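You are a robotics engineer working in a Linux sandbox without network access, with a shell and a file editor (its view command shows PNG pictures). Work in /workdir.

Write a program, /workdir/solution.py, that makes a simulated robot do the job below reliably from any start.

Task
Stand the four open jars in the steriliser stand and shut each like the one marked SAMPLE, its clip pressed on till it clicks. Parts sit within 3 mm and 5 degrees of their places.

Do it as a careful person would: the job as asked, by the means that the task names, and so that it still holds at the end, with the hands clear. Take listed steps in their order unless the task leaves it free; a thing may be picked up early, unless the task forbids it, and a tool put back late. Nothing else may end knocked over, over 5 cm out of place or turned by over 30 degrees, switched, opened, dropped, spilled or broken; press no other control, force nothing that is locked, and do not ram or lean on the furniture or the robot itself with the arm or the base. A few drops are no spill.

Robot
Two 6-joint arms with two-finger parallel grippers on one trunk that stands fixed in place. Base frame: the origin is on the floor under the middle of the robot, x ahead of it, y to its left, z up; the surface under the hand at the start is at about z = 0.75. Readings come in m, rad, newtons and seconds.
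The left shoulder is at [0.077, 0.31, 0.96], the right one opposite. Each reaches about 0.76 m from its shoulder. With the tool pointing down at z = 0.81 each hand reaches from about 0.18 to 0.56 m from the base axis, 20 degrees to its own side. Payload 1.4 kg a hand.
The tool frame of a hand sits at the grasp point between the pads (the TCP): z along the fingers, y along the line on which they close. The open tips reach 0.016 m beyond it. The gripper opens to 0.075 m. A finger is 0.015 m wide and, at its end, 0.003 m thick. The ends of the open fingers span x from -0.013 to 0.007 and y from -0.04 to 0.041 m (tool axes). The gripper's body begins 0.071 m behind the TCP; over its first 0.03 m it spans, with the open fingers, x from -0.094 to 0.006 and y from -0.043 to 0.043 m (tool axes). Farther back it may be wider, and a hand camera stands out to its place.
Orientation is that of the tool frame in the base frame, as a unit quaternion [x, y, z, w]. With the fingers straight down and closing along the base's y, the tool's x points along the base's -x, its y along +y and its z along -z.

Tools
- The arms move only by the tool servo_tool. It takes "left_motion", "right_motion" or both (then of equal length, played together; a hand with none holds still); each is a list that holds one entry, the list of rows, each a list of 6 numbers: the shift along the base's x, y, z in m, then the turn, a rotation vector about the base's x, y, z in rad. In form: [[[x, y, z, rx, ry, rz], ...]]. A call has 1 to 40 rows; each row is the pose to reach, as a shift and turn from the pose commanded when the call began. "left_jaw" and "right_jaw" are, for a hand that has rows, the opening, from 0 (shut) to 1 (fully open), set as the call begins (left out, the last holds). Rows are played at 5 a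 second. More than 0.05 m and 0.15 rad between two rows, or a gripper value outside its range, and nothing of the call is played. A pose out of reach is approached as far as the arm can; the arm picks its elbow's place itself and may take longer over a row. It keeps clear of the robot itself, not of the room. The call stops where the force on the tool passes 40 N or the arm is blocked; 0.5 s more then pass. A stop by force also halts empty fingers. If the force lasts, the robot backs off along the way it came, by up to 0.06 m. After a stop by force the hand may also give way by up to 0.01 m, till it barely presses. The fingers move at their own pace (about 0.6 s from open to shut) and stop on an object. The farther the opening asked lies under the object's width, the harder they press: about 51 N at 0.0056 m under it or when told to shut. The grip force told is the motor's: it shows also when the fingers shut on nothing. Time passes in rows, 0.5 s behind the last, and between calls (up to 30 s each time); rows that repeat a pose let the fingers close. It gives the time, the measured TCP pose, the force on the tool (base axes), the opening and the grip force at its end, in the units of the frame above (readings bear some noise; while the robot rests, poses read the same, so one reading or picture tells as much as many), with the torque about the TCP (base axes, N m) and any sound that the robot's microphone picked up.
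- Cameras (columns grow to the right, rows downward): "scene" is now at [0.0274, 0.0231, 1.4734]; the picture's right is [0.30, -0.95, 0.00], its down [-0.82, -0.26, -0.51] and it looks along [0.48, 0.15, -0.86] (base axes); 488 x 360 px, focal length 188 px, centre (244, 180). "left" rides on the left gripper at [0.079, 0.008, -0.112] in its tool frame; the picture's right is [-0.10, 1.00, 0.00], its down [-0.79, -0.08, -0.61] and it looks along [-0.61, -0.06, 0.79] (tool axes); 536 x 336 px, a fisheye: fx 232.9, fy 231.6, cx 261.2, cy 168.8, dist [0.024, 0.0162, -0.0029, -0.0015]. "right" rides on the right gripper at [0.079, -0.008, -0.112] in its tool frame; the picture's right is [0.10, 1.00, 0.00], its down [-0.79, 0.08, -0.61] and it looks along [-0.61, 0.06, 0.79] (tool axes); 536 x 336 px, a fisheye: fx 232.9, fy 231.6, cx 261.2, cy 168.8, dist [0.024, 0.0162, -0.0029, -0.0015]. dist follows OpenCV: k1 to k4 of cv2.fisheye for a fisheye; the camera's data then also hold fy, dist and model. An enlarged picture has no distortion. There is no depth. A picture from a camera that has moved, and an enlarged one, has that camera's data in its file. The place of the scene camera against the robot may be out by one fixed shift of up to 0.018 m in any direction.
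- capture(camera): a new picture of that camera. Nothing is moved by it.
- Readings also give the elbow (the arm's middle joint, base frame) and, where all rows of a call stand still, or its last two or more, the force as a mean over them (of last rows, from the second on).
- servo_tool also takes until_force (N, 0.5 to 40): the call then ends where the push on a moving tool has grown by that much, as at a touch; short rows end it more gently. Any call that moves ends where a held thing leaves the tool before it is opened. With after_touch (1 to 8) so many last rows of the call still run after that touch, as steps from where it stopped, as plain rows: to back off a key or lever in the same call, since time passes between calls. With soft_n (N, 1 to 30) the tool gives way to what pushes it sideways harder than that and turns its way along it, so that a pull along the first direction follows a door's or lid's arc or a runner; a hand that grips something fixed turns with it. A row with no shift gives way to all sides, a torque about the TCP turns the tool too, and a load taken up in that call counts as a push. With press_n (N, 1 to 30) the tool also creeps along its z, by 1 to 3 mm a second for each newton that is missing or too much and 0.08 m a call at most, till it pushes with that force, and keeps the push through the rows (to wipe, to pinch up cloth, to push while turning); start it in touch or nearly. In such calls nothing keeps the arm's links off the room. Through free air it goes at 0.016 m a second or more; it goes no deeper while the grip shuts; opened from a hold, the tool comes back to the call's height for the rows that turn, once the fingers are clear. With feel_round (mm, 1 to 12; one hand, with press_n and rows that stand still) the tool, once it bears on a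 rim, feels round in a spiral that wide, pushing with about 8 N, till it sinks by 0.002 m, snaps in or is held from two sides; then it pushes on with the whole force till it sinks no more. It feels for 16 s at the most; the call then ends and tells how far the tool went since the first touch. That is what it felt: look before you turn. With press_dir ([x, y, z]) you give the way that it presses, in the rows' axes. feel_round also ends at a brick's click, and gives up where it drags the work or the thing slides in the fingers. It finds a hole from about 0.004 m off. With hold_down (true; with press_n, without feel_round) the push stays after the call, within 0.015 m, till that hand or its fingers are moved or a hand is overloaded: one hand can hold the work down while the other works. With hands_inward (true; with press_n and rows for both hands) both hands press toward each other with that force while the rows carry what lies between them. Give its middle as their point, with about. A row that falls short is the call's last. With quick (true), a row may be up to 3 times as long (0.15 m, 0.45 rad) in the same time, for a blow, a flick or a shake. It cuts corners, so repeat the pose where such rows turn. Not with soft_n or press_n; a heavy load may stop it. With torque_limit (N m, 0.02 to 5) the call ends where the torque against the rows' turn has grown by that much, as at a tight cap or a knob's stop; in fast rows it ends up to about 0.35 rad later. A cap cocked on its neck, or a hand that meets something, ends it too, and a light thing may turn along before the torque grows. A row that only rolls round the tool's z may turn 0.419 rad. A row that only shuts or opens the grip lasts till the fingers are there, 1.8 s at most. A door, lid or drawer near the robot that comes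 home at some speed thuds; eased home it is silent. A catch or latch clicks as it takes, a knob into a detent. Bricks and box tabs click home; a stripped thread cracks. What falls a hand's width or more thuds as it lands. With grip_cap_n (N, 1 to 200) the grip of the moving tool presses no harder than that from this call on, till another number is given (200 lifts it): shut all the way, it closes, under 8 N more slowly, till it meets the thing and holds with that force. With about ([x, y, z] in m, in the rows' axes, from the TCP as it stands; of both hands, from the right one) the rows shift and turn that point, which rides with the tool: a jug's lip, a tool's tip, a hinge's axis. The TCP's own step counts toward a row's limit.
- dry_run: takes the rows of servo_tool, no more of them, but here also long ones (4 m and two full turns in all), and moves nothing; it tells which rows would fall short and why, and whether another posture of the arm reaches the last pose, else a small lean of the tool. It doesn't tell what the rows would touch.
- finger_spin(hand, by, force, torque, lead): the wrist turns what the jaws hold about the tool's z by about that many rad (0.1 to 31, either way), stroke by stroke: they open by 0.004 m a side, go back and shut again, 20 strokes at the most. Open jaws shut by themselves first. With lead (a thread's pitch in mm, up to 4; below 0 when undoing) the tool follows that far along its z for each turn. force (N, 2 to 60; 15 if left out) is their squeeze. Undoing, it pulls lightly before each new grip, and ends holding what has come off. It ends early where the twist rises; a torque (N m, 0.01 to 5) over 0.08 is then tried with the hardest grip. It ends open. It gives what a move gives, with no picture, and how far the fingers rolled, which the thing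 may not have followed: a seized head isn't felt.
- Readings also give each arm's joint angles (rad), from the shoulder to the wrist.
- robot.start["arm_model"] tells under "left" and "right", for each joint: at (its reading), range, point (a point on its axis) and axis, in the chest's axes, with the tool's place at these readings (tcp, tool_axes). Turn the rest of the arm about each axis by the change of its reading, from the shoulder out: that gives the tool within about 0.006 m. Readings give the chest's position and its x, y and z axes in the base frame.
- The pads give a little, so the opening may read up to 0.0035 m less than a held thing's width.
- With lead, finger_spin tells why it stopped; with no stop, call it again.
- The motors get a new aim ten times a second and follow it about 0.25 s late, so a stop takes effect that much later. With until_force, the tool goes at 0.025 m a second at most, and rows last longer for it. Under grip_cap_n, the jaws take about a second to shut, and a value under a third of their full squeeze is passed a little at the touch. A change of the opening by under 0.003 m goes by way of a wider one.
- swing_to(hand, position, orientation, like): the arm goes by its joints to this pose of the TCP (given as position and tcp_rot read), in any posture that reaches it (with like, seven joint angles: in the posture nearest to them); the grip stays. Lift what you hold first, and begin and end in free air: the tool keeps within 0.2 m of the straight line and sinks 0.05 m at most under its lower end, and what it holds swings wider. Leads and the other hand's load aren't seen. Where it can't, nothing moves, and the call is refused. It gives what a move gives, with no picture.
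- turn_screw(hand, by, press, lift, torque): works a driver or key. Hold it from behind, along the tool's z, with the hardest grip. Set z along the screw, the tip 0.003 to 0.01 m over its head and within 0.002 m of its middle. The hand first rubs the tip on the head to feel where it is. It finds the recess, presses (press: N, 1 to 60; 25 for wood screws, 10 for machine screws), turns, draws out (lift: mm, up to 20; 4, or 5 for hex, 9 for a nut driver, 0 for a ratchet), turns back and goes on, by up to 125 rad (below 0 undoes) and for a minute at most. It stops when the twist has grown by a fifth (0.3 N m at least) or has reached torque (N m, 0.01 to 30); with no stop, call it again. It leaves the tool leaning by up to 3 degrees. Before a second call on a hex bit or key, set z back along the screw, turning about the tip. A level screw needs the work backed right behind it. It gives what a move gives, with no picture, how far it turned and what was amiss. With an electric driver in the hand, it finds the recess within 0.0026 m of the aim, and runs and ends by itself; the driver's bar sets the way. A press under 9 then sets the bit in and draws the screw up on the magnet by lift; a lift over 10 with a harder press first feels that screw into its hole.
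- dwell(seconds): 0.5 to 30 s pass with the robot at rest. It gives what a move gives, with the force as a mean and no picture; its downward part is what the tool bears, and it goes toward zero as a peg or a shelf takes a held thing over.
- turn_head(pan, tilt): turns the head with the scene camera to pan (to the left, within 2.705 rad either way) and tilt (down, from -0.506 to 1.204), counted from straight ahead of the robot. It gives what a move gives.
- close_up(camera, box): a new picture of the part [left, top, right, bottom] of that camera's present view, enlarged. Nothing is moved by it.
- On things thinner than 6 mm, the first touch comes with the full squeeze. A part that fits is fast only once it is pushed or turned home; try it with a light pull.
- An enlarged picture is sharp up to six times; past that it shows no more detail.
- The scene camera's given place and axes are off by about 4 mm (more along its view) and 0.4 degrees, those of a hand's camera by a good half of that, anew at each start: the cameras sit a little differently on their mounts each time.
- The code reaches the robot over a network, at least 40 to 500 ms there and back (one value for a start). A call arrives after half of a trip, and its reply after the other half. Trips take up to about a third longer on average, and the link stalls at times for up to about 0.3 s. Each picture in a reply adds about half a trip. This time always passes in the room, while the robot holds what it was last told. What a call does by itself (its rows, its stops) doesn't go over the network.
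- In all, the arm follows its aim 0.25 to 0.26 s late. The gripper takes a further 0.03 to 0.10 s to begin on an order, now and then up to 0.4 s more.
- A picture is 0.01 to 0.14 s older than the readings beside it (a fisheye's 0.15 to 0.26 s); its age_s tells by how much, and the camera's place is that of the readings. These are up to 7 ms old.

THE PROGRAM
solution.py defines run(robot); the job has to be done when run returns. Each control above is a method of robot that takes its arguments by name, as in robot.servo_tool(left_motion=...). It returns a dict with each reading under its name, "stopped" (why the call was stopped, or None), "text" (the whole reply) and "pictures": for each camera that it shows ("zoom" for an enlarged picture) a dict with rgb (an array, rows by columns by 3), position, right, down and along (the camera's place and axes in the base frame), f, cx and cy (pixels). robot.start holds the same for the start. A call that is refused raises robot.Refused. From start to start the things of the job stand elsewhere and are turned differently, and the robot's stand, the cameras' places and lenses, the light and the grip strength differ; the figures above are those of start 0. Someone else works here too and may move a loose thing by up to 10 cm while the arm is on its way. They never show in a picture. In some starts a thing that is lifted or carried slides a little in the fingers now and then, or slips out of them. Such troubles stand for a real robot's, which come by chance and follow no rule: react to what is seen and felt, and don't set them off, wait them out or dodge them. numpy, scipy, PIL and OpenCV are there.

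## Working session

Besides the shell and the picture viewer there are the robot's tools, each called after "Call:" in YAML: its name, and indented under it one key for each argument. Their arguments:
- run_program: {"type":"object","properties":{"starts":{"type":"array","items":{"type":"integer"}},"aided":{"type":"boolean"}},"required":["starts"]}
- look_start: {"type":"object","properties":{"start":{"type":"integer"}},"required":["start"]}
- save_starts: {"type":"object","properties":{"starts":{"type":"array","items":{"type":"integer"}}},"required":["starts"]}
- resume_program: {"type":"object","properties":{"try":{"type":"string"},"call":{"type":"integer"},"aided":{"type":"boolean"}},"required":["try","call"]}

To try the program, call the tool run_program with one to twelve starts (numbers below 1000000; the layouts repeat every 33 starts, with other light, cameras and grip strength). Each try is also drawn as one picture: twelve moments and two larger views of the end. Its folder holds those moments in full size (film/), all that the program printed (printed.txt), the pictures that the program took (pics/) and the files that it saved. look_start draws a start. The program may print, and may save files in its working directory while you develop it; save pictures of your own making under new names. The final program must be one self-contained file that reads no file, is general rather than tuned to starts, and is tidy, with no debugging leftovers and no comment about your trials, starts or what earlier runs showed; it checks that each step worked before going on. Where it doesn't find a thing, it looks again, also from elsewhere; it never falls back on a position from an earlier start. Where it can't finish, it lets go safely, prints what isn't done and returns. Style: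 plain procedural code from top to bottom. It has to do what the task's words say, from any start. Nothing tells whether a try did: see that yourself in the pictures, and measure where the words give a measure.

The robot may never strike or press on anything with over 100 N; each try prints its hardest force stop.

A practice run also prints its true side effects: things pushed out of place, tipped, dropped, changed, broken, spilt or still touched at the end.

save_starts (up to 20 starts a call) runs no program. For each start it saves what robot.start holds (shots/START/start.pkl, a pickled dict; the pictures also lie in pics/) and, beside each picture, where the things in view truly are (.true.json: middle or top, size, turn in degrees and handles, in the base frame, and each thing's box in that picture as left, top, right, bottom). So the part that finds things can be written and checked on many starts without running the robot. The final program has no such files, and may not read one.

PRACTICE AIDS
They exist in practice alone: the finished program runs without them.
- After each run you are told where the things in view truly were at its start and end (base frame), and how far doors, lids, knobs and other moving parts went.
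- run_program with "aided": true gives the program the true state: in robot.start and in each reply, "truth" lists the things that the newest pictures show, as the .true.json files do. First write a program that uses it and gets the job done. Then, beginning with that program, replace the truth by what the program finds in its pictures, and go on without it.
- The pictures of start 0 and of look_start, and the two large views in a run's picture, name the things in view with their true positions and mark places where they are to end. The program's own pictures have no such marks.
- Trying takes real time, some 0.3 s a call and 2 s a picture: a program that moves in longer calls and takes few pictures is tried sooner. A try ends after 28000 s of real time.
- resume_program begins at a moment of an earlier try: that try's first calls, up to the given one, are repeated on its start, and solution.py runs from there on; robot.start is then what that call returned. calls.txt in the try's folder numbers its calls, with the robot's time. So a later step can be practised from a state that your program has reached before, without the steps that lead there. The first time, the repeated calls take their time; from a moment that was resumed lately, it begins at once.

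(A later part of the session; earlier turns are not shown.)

```bash
cd /workdir && cat src/80_handle.py src/90_job.py exp/dbg.py rep.py mkresume.py dev.py
```

```text
# ---------------------------------------------------------------- taking and putting down

WEIGHTS = {"jar": 1.5, "ring": 0.0, "lid": 0.3, "clip": 0.1}
# How far over its seat each part begins to slip over or into what is below it.
ENTRIES = {"jar": 0.022, "ring": 0.0095, "lid": 0.0065, "clip": 0.029}
LEAST_CLOSE_SUPPORT = {"jar": 0.36, "ring": 0.5, "lid": 0.36, "clip": 0.38}


def finger_clouds(arm):
    return [moved(tool_pose(arm), finger_points(arm["opening"], side)) for side in (1, -1)]


def spot(camera, arm, thing, reach):
    """The thing as this hand picture shows it; None if it isn't within a few times this reach."""
    cover = silhouettes(camera, finger_clouds(arm))
    seen = max((refit(camera, thing, reach * factor, cover, 0.1 * factor) for factor in (1, 2)),
               key=lambda seen: seen["support"])
    return seen if seen["support"] > LEAST_CLOSE_SUPPORT[thing["kind"]] else None


def is_near(pose, other, distance, angle):
    step = step_between(pose, other)
    return np.linalg.norm(step[:3]) < distance and np.linalg.norm(step[3:]) < angle


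def holding(arm, hold):
    return hold["width"] - 0.004 < arm["opening"] < hold["width"] + 0.005


def forget(world, thing):
    world["things"] = [other for other in world["things"] if other is not thing]


def let_go(robot, arm, hold, height):
    set_jaws(robot, arm, hold["opening"])
    arm["tip"], arm["load"] = np.eye(4), 0.0
    rise(robot, arm, height)


def take(robot, world, arm, thing, hold):
    """Look at a thing from close by, grip it and lift it; False if it isn't in the fingers then."""
    margins = margins_of(heights_round(world, thing))
    for _ in range(3):
        cost, tool, in_hand = best_grip(arm, hold, thing["pose"], margins)
        if not np.isfinite(cost):
            return False
        hover = max(0.035, points_of(thing)[:, 2].max() - moved(tool, hand_points(0))[:, 2].min() + 0.018)
        if not travel(robot, arm, hover_joints(arm, tool, hover), heights_of(world), opening=hold["opening"]):
            return False
        seen = spot(hand_view(robot, arm, landmark(thing), 0.06), arm, thing, 0.005)
        if seen is None:
            forget(world, thing)
            return False
        planned, tool = tool, seen["pose"] @ np.linalg.inv(thing["pose"]) @ tool
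        thing["pose"] = seen["pose"]
        if is_near(planned, tool, 0.005, 0.07):
            break
    if np.linalg.norm(creep(robot, arm, tool, 0.0015)) < 0.005:
        set_jaws(robot, arm, 0)
    if not holding(arm, hold):
        let_go(robot, arm, hold, hover)
        return False
    arm["tip"], arm["load"] = in_hand, WEIGHTS[thing["kind"]]
    rise(robot, arm, 0.03)
    return True


def held_part(camera, arm, kind, hold):
    """The pose of the part in the fingers, in the tool frame; None if the picture doesn't show it there."""
    tool, cover = tool_pose(arm), silhouettes(camera, finger_clouds(arm))
    slack = 0.1 if kind == "ring" else 0.03
    fits = [fit_shape(camera, SHAPES[kind], tip_pose(arm), tool @ hold["pinch"],
                      [0.003 * factor, 0.0006, 0.003 * factor, slack, 0.1 * factor, slack], cover) for factor in (1, 2.5)]
    pose, support = max(fits, key=lambda fit: fit[1])
    return np.linalg.inv(tool) @ pose if support > LEAST_CLOSE_SUPPORT[kind] else None


def seat_view(robot, world, arm, point, seat):
    """A hand picture at the stand. Where it shows enough holes, they trim the arm's calibration for this seat."""
    camera = hand_view(robot, arm, point, 0.085)
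    stand = stand_by_holes(camera, world["stand"])
    camera["trimmed"] = stand is not None
    if camera["trimmed"]:
        error = (stand @ np.linalg.inv(world["stand"]) @ seat - seat)[:3, 3]
        arm["origin"], camera["pose"] = arm["origin"] - error, shift(*-error) @ camera["pose"]
    return camera


def stack_foot(camera, stack, guess, clouds):
    """Where the picture shows the foot of a stack's axis; the guess if it doesn't."""
    foot = shift(*guess[:2, 3], PLATE)
    shape = np.concatenate([raised(SHAPES[part["kind"]], SEATS[part["kind"]]) for part in stack if part["kind"] != "clip"])
    shape = shape[(shape[:, 2] > ENTRIES["jar"]) & (np.hypot(shape[:, 0], shape[:, 1]) < 0.0292)]
    spread = [0.0015, 0.0015, 0.0008] if camera["trimmed"] else [0.003, 0.003, 0.003]
    pose, support = fit_shape(camera, shape, foot, foot, [*spread, 0, 0, 0], silhouettes(camera, clouds))
    return (pose if support > 0.3 else foot)[:3, 3]


def press_home(robot, arm):
    """Press harder and harder till the clip clicks."""
    for force in (4, 8, 12, 16, 20):
        arm["load"] = -force
        if arm["clicked"] or not play(robot, arm, eased(arm, [arm["command"], command_for(arm, arm["joints"])], 4)):
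            break
    arm["load"] = 0.0
    play(robot, arm, eased(arm, [arm["command"], command_for(arm, arm["joints"], 0)], 4))


def handiest(arm, hold, goals, margins):
    """The goal at which the part, as it lies in the fingers, is easiest to let go of; None if none will do."""
    costs = tool_costs(arm, goals @ np.linalg.inv(arm["tip"]), hold["opening"], margins)
    return goals[np.argmin(costs)] if np.isfinite(costs).any() else None


def hover_over(robot, world, arm, thing, hold, goal, stack):
    """Carry the part to just over its goal and measure both there. Gives the goal as seen; None if the part is lost."""
    kind, heights = thing["kind"], heights_of(world, [thing])
    hover = max(0.035, 0 if stack is None else ENTRIES[kind] + 0.02)
    for _ in range(4):
        planned = goal @ np.linalg.inv(arm["tip"])
        there = travel(robot, arm, hover_joints(arm, goal, hover), heights, moved(arm["tip"], SHAPES[kind][::7, :3]))
        if not holding(arm, hold):
            return None
        middle, origin = (landmark(dict(thing, pose=tip_pose(arm))) + goal[:3, 3]) / 2, arm["origin"]
        camera = hand_view(robot, arm, middle, 0.07) if stack is None else seat_view(robot, world, arm, middle, goal)
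        in_hand = held_part(camera, arm, kind, hold)
        arm["tip"] = arm["tip"] if in_hand is None else in_hand
        if stack:
            foot = stack_foot(camera, stack, goal, [*finger_clouds(arm), points_of(dict(thing, pose=tip_pose(arm)))])
            goal = shift(*foot + [0, 0, SEATS[kind]] - goal[:3, 3]) @ goal
        if there and is_near(shift(*arm["origin"] - origin) @ planned, goal @ np.linalg.inv(arm["tip"]), 0.005, 0.06):
            break
    return goal


def lower(robot, arm, kind, goal, stack):
    """Ease the part onto its goal. A ring is left over the jar's neck, which is in the way of the inner finger."""
    if stack is not None:
        creep(robot, arm, shift(z=ENTRIES[kind] + 0.003) @ goal, 0.001)
    if stack is None or kind != "ring":
        creep(robot, arm, shift(z=0.003) @ goal, 0.001, tries=4)
        creep(robot, arm, shift(z=-0.001) @ goal, 0.005, tries=2)
    if stack is not None and kind == "clip":
        press_home(robot, arm)


def sits_well(robot, world, arm, thing, stack):
    """Look at a part that was left on a stack and note where it is; whether it sits as it should."""
    kind, goal = thing["kind"], thing["pose"]
    camera = seat_view(robot, world, arm, landmark(thing) - [0, 0, SEATS[kind] / 3], goal)
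    foot = stack_foot(camera, [*stack, thing], goal, finger_clouds(arm))
    seat = foot + [0, 0, SEATS[kind]]
    seen = spot(camera, arm, dict(thing, pose=shift(*seat - goal[:3, 3]) @ goal), 0.003)
    if seen is None:
        forget(world, thing)
        return False
    thing["pose"] = seen["pose"]
    for part in stack:
        part["pose"] = shift(*(foot - part["pose"][:3, 3])[:2]) @ part["pose"]
    if kind == "jar" and camera["trimmed"]:
        seat = goal[:3, 3]
    return (np.linalg.norm(seen["pose"][:3, 3] - seat) < 0.0024 and seen["pose"][2, 2] > np.cos(0.06)
            and (kind != "clip" or arm["clicked"]))


def put(robot, world, arm, thing, hold, goal, stack):
    """Put the part down at its goal, which is a seat on a stack or else on the board; whether that worked."""
    kind, arm["clicked"] = thing["kind"], False
    margins = margins_of(heights_of(world, [thing, *(stack or [])]))
    goal = handiest(arm, hold, np.array([goal @ turn("z", spin) for spin in hold["spins"]]), margins)
    goal = hover_over(robot, world, arm, thing, hold, goal, stack)
    if goal is None:
        forget(world, thing)
        let_go(robot, arm, hold, 0.02)
        return False
    lower(robot, arm, kind, goal, stack)
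    thing["pose"] = goal
    let_go(robot, arm, hold, 0.04)
    if stack is not None:
        return sits_well(robot, world, arm, thing, stack)
    seen = spot(hand_view(robot, arm, landmark(thing), 0.06), arm, thing, 0.003)
    if seen is None:
        forget(world, thing)
        return False
    thing["pose"] = seen["pose"]
    return True


# ---------------------------------------------------------------- the job

def survey(robot, world):
    """Check with the scene camera that the loose things are where they were, and look for those that aren't."""
    view = overview(robot, world["scene"])
    kept = []
    for thing in world["things"]:
        others = [points_of(other) for other in sum(world["stacks"], world["things"])
                  if other is not thing and other["pose"][0, 3] < thing["pose"][0, 3]]
        seen = refit(view, thing, 0.002, silhouettes(view, others), tilt=0.03)
        if thing["kind"] == "sample" or seen["support"] > 0.85 * LEAST_SUPPORT[thing["kind"]]:
            kept.append(thing)
    world["things"] = kept
    find_things(world, view)


def cups_in_order(arms, world):
    """The cups, the farthest first, so that no hand has to reach over a finished jar."""
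    places = moved(world["stand"], np.c_[CUP_PLACES, np.zeros(len(CUP_PLACES))])
    return np.argsort([-min(np.linalg.norm(place[:2] - arm["base"][:2]) for arm in arms) for place in places])


def next_move(arms, world):
    """The next move and the stack that it ends on, if it does; None if there is nothing that can be done."""
    if not any(world["stacks"]):
        moves = [plan_fetching(arms, world, thing) for thing in world["things"]
                 if thing["kind"] != "sample" and will_be_shut_in(arms, world, thing)]
        if any(moves):
            return dict(min(filter(None, moves), key=lambda move: move["cost"]), stack=None)
    for layer, kind in enumerate(SEATS):
        for cup in cups_in_order(arms, world):
            move = plan_seating(arms, world, cup, kind) if len(world["stacks"][cup]) == layer else None
            if move:
                return dict(move, stack=world["stacks"][cup] if move["final"] else None)
    return None


def carry_out(robot, world, move):
    """Take a thing and put it down; whether that worked."""
    arm, thing, stack, origin = move["arm"], move["thing"], move["stack"], move["arm"]["origin"]
    worked = (take(robot, world, arm, thing, move["hold"])
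              and put(robot, world, arm, thing, move["hold"], move["goal"], stack))
    if not worked:
        arm["misses"].append(arm["joints"])
    elif stack is not None:
        forget(world, thing)
        stack.append(thing)
    arm["origin"] = origin
    park(robot, arm, heights_of(world))
    return worked


def work(robot, arms, world):
    for _ in range(40):
        survey(robot, world)
        move = next_move(arms, world)
        if move is None:
            break
        carry_out(robot, world, move)


def run(robot):
    arms = [new_arm(name, robot.start) for name in ("left", "right")]
    unknown = np.full((len(MAP_X), len(MAP_Y)), 0.885, np.float32)
    for arm in arms:
        park(robot, arm, unknown)
    world = first_look(robot)
    for arm in arms:
        calibrate(robot, arm, world["stand"], unknown)
        park(robot, arm, unknown)
    work(robot, arms, world)


# ======== development harness
import pickle,copy,traceback,time as _time,base64,zlib
LOG=[];_N=[0];_T=[0.0];LIMIT={'moves':26}
def _slim(x):
    if isinstance(x,dict):
        if 'rgb' in x: return {k:(np.zeros(v.shape[:2]+(0,),np.uint8) if k=='rgb' else _slim(v)) for k,v in x.items() if k!='log'}
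        return {k:_slim(v) for k,v in x.items()}
    if isinstance(x,list): return [_slim(v) for v in x]
    return copy.deepcopy(x)
def note(tag,**k): LOG.append(dict(k,tag=tag,n=_N[0],t=_T[0]))
def _flush(): pickle.dump(LOG,open('log.pkl','wb'))
class _Spy:
    def __init__(s,r): s.r=r;s.start=r.start;s.Refused=r.Refused
    def __getattr__(s,name):
        def f(**k):
            _N[0]+=1;rep=getattr(s.r,name)(**k)
            if 'time_s' in rep: _T[0]=rep['time_s']
            if name not in('close_up','capture'):
                txt=rep['text'];snd=[l for l in txt.split('\n') if any(w in l.lower() for w in('sound','click','thud','heard','crack'))]
                note('call',name=name,stopped=rep['stopped'],snd=snd,text=txt if rep['stopped'] or snd else None,r={q:rep[q] for q in rep if 'force' in q or 'width' in q},truth=rep.get('truth'))
            return rep
        return f
_close_up=close_up
def close_up(*a):
    c=_close_up(*a);c['n']=_N[0];c['name']=a[1]
    if a[1]!='scene': note('pic',cam={k:v for k,v in c.items() if k!='rgb'},png=cv2.imencode('.jpg',c['rgb'][...,::-1],[cv2.IMWRITE_JPEG_QUALITY,98,cv2.IMWRITE_JPEG_SAMPLING_FACTOR,cv2.IMWRITE_JPEG_SAMPLING_FACTOR_444])[1])
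    return c
_overview=overview
def overview(*a):
    c=_overview(*a);note('view',cam={k:v for k,v in c.items() if k!='rgb'},png=cv2.imencode('.jpg',c['rgb'][...,::-1].astype(np.uint8),[cv2.IMWRITE_JPEG_QUALITY,97,cv2.IMWRITE_JPEG_SAMPLING_FACTOR,cv2.IMWRITE_JPEG_SAMPLING_FACTOR_444])[1]);return c
_fit_shape=fit_shape
def fit_shape(camera,shape,guess,frame,spread,cover=None):
    pose,s=_fit_shape(camera,shape,guess,frame,spread,cover)
    if camera.get('name','scene')!='scene':
        kind=[k for k in SHAPES if SHAPES[k] is shape]
        note('fit',pic=camera['n'],campose=camera['pose'],kind=kind[0] if kind else None,shape=None if kind else shape.astype(np.float32),guess=guess,frame=frame,spread=spread,pose=pose,support=s,by=traceback.extract_stack()[-2].name,cover=None if cover is None else zlib.compress(np.packbits(cover).tobytes()))
    return pose,s
_play=play
def play(robot,arm,rows,opening=None):
    r=_play(robot,arm,rows,opening)
    note('play',arm=arm['name'],by=traceback.extract_stack()[-2].name,rows=len(rows),tip=tip_pose(arm),joints=arm['joints'].copy(),lag=arm['command']-arm['joints'],opening=arm['opening'],load=arm['load']);return r
_creep=creep
def creep(robot,arm,target,tolerance,tries=6):
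    note('creep',target=target,tol=tolerance,start=step_between(tip_pose(arm),target));m=_creep(robot,arm,target,tolerance,tries);note('crept',miss=step_between(tip_pose(arm),target));return m
_take=take
def take(*a):
    r=_take(*a);note('took',ok=r,opening=a[2]['opening']);return r
_put=put
def put(*a):
    r=_put(*a);note('put',ok=r,pose=a[3]['pose'],off=min([(np.linalg.inv(a[1]['stand'])@a[3]['pose'])[:3,3]-[*c,SEATS[a[3]['kind']]] for c in CUP_PLACES],key=np.linalg.norm));return r
_sbh=stand_by_holes
def stand_by_holes(c,st):
    r=_sbh(c,st);note('holes',pic=c['n'],step=None if r is None else step_between(st,r));return r
_next_move=next_move
def next_move(arms,world):
    note('state',state=pickle.dumps(_slim([arms,world])));_flush()
    if LIMIT['moves']<=0: return None
    LIMIT['moves']-=1
    t=_time.process_time();m=_next_move(arms,world)
    if m: note('move',kind=m['thing']['kind'],arm=m['arm']['name'],pose=m['thing']['pose'].copy(),goal=m['goal'],final=m['stack'] is not None,cost=m['cost'],hold=m['hold']['tools'][0],cpu=_time.process_time()-t)
    return m
_run=run
def main(robot): _run(robot)
def run(robot):
    try: main(_Spy(robot))
    except Exception: print(traceback.format_exc()[-900:])
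    finally: _flush()
"""rep.py RUN [from_move to_move] : what a logged try did"""
from dev import *
import zlib
def load(d): return pickle.load(open(f'/workdir/runs/{d}/log.pkl','rb'))
def cam_of(L,n,tag='pic'):
    e=[e for e in L if e['tag']==tag and e['n']==n][0];return dict(e['cam'],rgb=cv2.imdecode(e['png'],1)[...,::-1].copy())
def cover_of(f,c): return np.zeros(c['rgb'].shape[:2],bool) if f['cover'] is None else np.unpackbits(np.frombuffer(zlib.decompress(f['cover']),np.uint8))[:c['rgb'].shape[0]*c['rgb'].shape[1]].reshape(c['rgb'].shape[:2]).astype(bool)
def mm(v): return '('+' '.join('%.1f'%(x*1e3) for x in v[:3])+('|'+' '.join('%.1f'%np.degrees(x) for x in v[3:]) if len(v)>3 else '')+')'
def lean(h): return np.degrees(np.arctan2(h[0,2] if abs(h[1,2])<1e-6 else h[1,2],-h[2,2]))
def show(d,ns,out='pics/m.png',cols=4,scale=.75,plain=False):
    L=load(d);ims=[]
    for n in ns:
        c=cam_of(L,n);im=c['rgb'][...,::-1].copy()
        for f,col in zip([] if plain else [e for e in L if e['tag']=='fit' and e['pic']==n],((255,255,0),(0,255,0),(255,0,255),(0,255,255))):
            im=draw(dict(c,rgb=im[...,::-1],pose=f.get('campose',c['pose'])),[(f['kind'] or f['shape'],f['pose'],col)],cover=cover_of(f,c))
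        ims.append(im[::-1,::-1].copy())
    montage(ims,out,cols,scale,[str(n) for n in ns])
def report(d,a=0,b=99,plays=False):
    L=load(d);k=-1;line=''
    for e in L:
        t=e['tag']
        if t=='move': k+=1
        if not a<=max(k,0)<=b: continue
        if t=='move': print('\n#%d n%d t%d %s %s %d° %s->%s %s cost %.1f cpu %.0f'%(k,e['n'],e['t'],e['kind'],e['arm'],lean(e['hold']),(e['pose'][:3,3]*1e3).round(),(e['goal'][:3,3]*1e3).round(),'SEAT' if e['final'] else 'rest',e['cost'],e['cpu']))
        elif t=='fit' and e['by']!='sight_stand': print('  fit%d %s %s %.2f %s'%(e['pic'],e['by'],e['kind'],e['support'],mm(step_between(e['guess'],e['pose']))))
        elif t=='creep': tg=e['target'];line='  creep '+mm(e['start'][:3])
        elif t=='play' and e['by']=='creep': line+=' '+mm(step_between(e['tip'],tg)[:3])
        elif t=='play' and (plays or e['by']=='press_home'): print('  play',e['n'],e['by'],e['rows'],mm(e['tip'][:3,3]),(e['lag']*1e3).round(),'w%.1f'%(e['opening']*1e3),e['load'])
        elif t=='crept': print(line,'rot',np.degrees(e['miss'][3:]).round(1))
        elif t=='call' and (e['stopped'] or e['snd']): print('  !!',e['n'],e['stopped'],e['snd'])
        elif t=='took': print('  took',e['ok'],'%.1f'%(e['opening']*1e3))
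        elif t=='put': print('  put',e['ok'],mm(e['pose'][:3,3]),mm(e['off']) if 'off' in e else '')
        elif t=='holes': print('  holes',e['pic'],e['step'] if e['step'] is None else mm(e['step']))
def brief(d):
    L=load(d);out=[];k=-1
    for e in L:
        t=e['tag']
        if t=='move': k+=1;out.append('%d:n%d %s%s%d%s'%(k,e['n'],e['kind'][0].upper(),e['arm'][0],round(lean(e['hold'])),'' if e['final'] else '~'))
        elif t=='call' and (e['stopped'] or (e['snd'] and e['snd']!=['heard: snap'])):
            w='[%d %s %s]'%(e['n'],(e['stopped'] or '')[:70],' '.join(e['snd']))
            if out: out[-1]+=w
            else: out.append(w)
        elif t=='took' and not e['ok']: out[-1]+=' NOTAKE'
        elif t=='put': out[-1]+=(' %.1f'%(np.linalg.norm(e['off'][:2])*1e3) if np.linalg.norm(e['off'])<.02 else '')+('' if e['ok'] else ' NOPUT')
    arms,world=pickle.loads([e for e in L if e['tag']=='state'][-1]['state'])
    print(d,'t%d'%L[-1]['t'],[len(s) for s in world['stacks']],'loose',[t['kind'] for t in world['things'] if t['kind']!='sample'],'|',' | '.join(out))
if sys.argv[1:2]==['b']:
    for d in sorted(glob.glob('/workdir/runs/%s*'%sys.argv[2])):
        try: brief(os.path.basename(d))
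        except Exception as x: print(d,repr(x))
elif __name__=='__main__': report(sys.argv[1],*map(int,sys.argv[2:]))
"""mkresume.py RUN K : exp/state.py holds the state before move K"""
from rep import *
import base64
e=[e for e in load(sys.argv[1]) if e['tag']=='state'][int(sys.argv[2])]
open('/workdir/exp/state.py','w').write('STATE=%r\n'%base64.b64encode(zlib.compress(e['state']))+'''def resumed(robot):
    arms,world=pickle.loads(zlib.decompress(base64.b64decode(STATE)));return arms,world
def main(robot): work(robot,*resumed(robot))
''');print('call',e['n'])
"""development helpers (not part of the solution)"""
import os
os.environ['OMP_NUM_THREADS']='1';os.environ['OPENBLAS_NUM_THREADS']='1'
import glob,pickle,time,json,sys
for _f in sorted(glob.glob('/workdir/src/[0-8]*.py')): exec(compile(open(_f).read(),_f,'exec'))
from mont import montage
np.set_printoptions(precision=4,suppress=True,linewidth=170)
cv2.setNumThreads(1)
def draw(camera,items,scale=1,cover=None):
    im=cv2.resize(camera['rgb'][...,::-1],None,fx=scale,fy=scale,interpolation=cv2.INTER_CUBIC).copy()
    cov=np.zeros(camera['rgb'].shape[:2],bool) if cover is None else cover
    for shape,pose,col in items:
        if isinstance(shape,str): shape=SHAPES[shape]
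        _,px,n,w=visible_edges(camera,shape,pose,cov)
        for u in px: cv2.circle(im,tuple(int(v) for v in (u*scale-.5)*8),7,col,-1,cv2.LINE_AA,3)
    return im
def pics(x):
    if isinstance(x,dict):
        if 'rgb' in x: return [x]
        return sum([pics(v) for v in x.values()],[])
    if isinstance(x,(list,tuple)): return sum([pics(v) for v in x],[])
    return []
```

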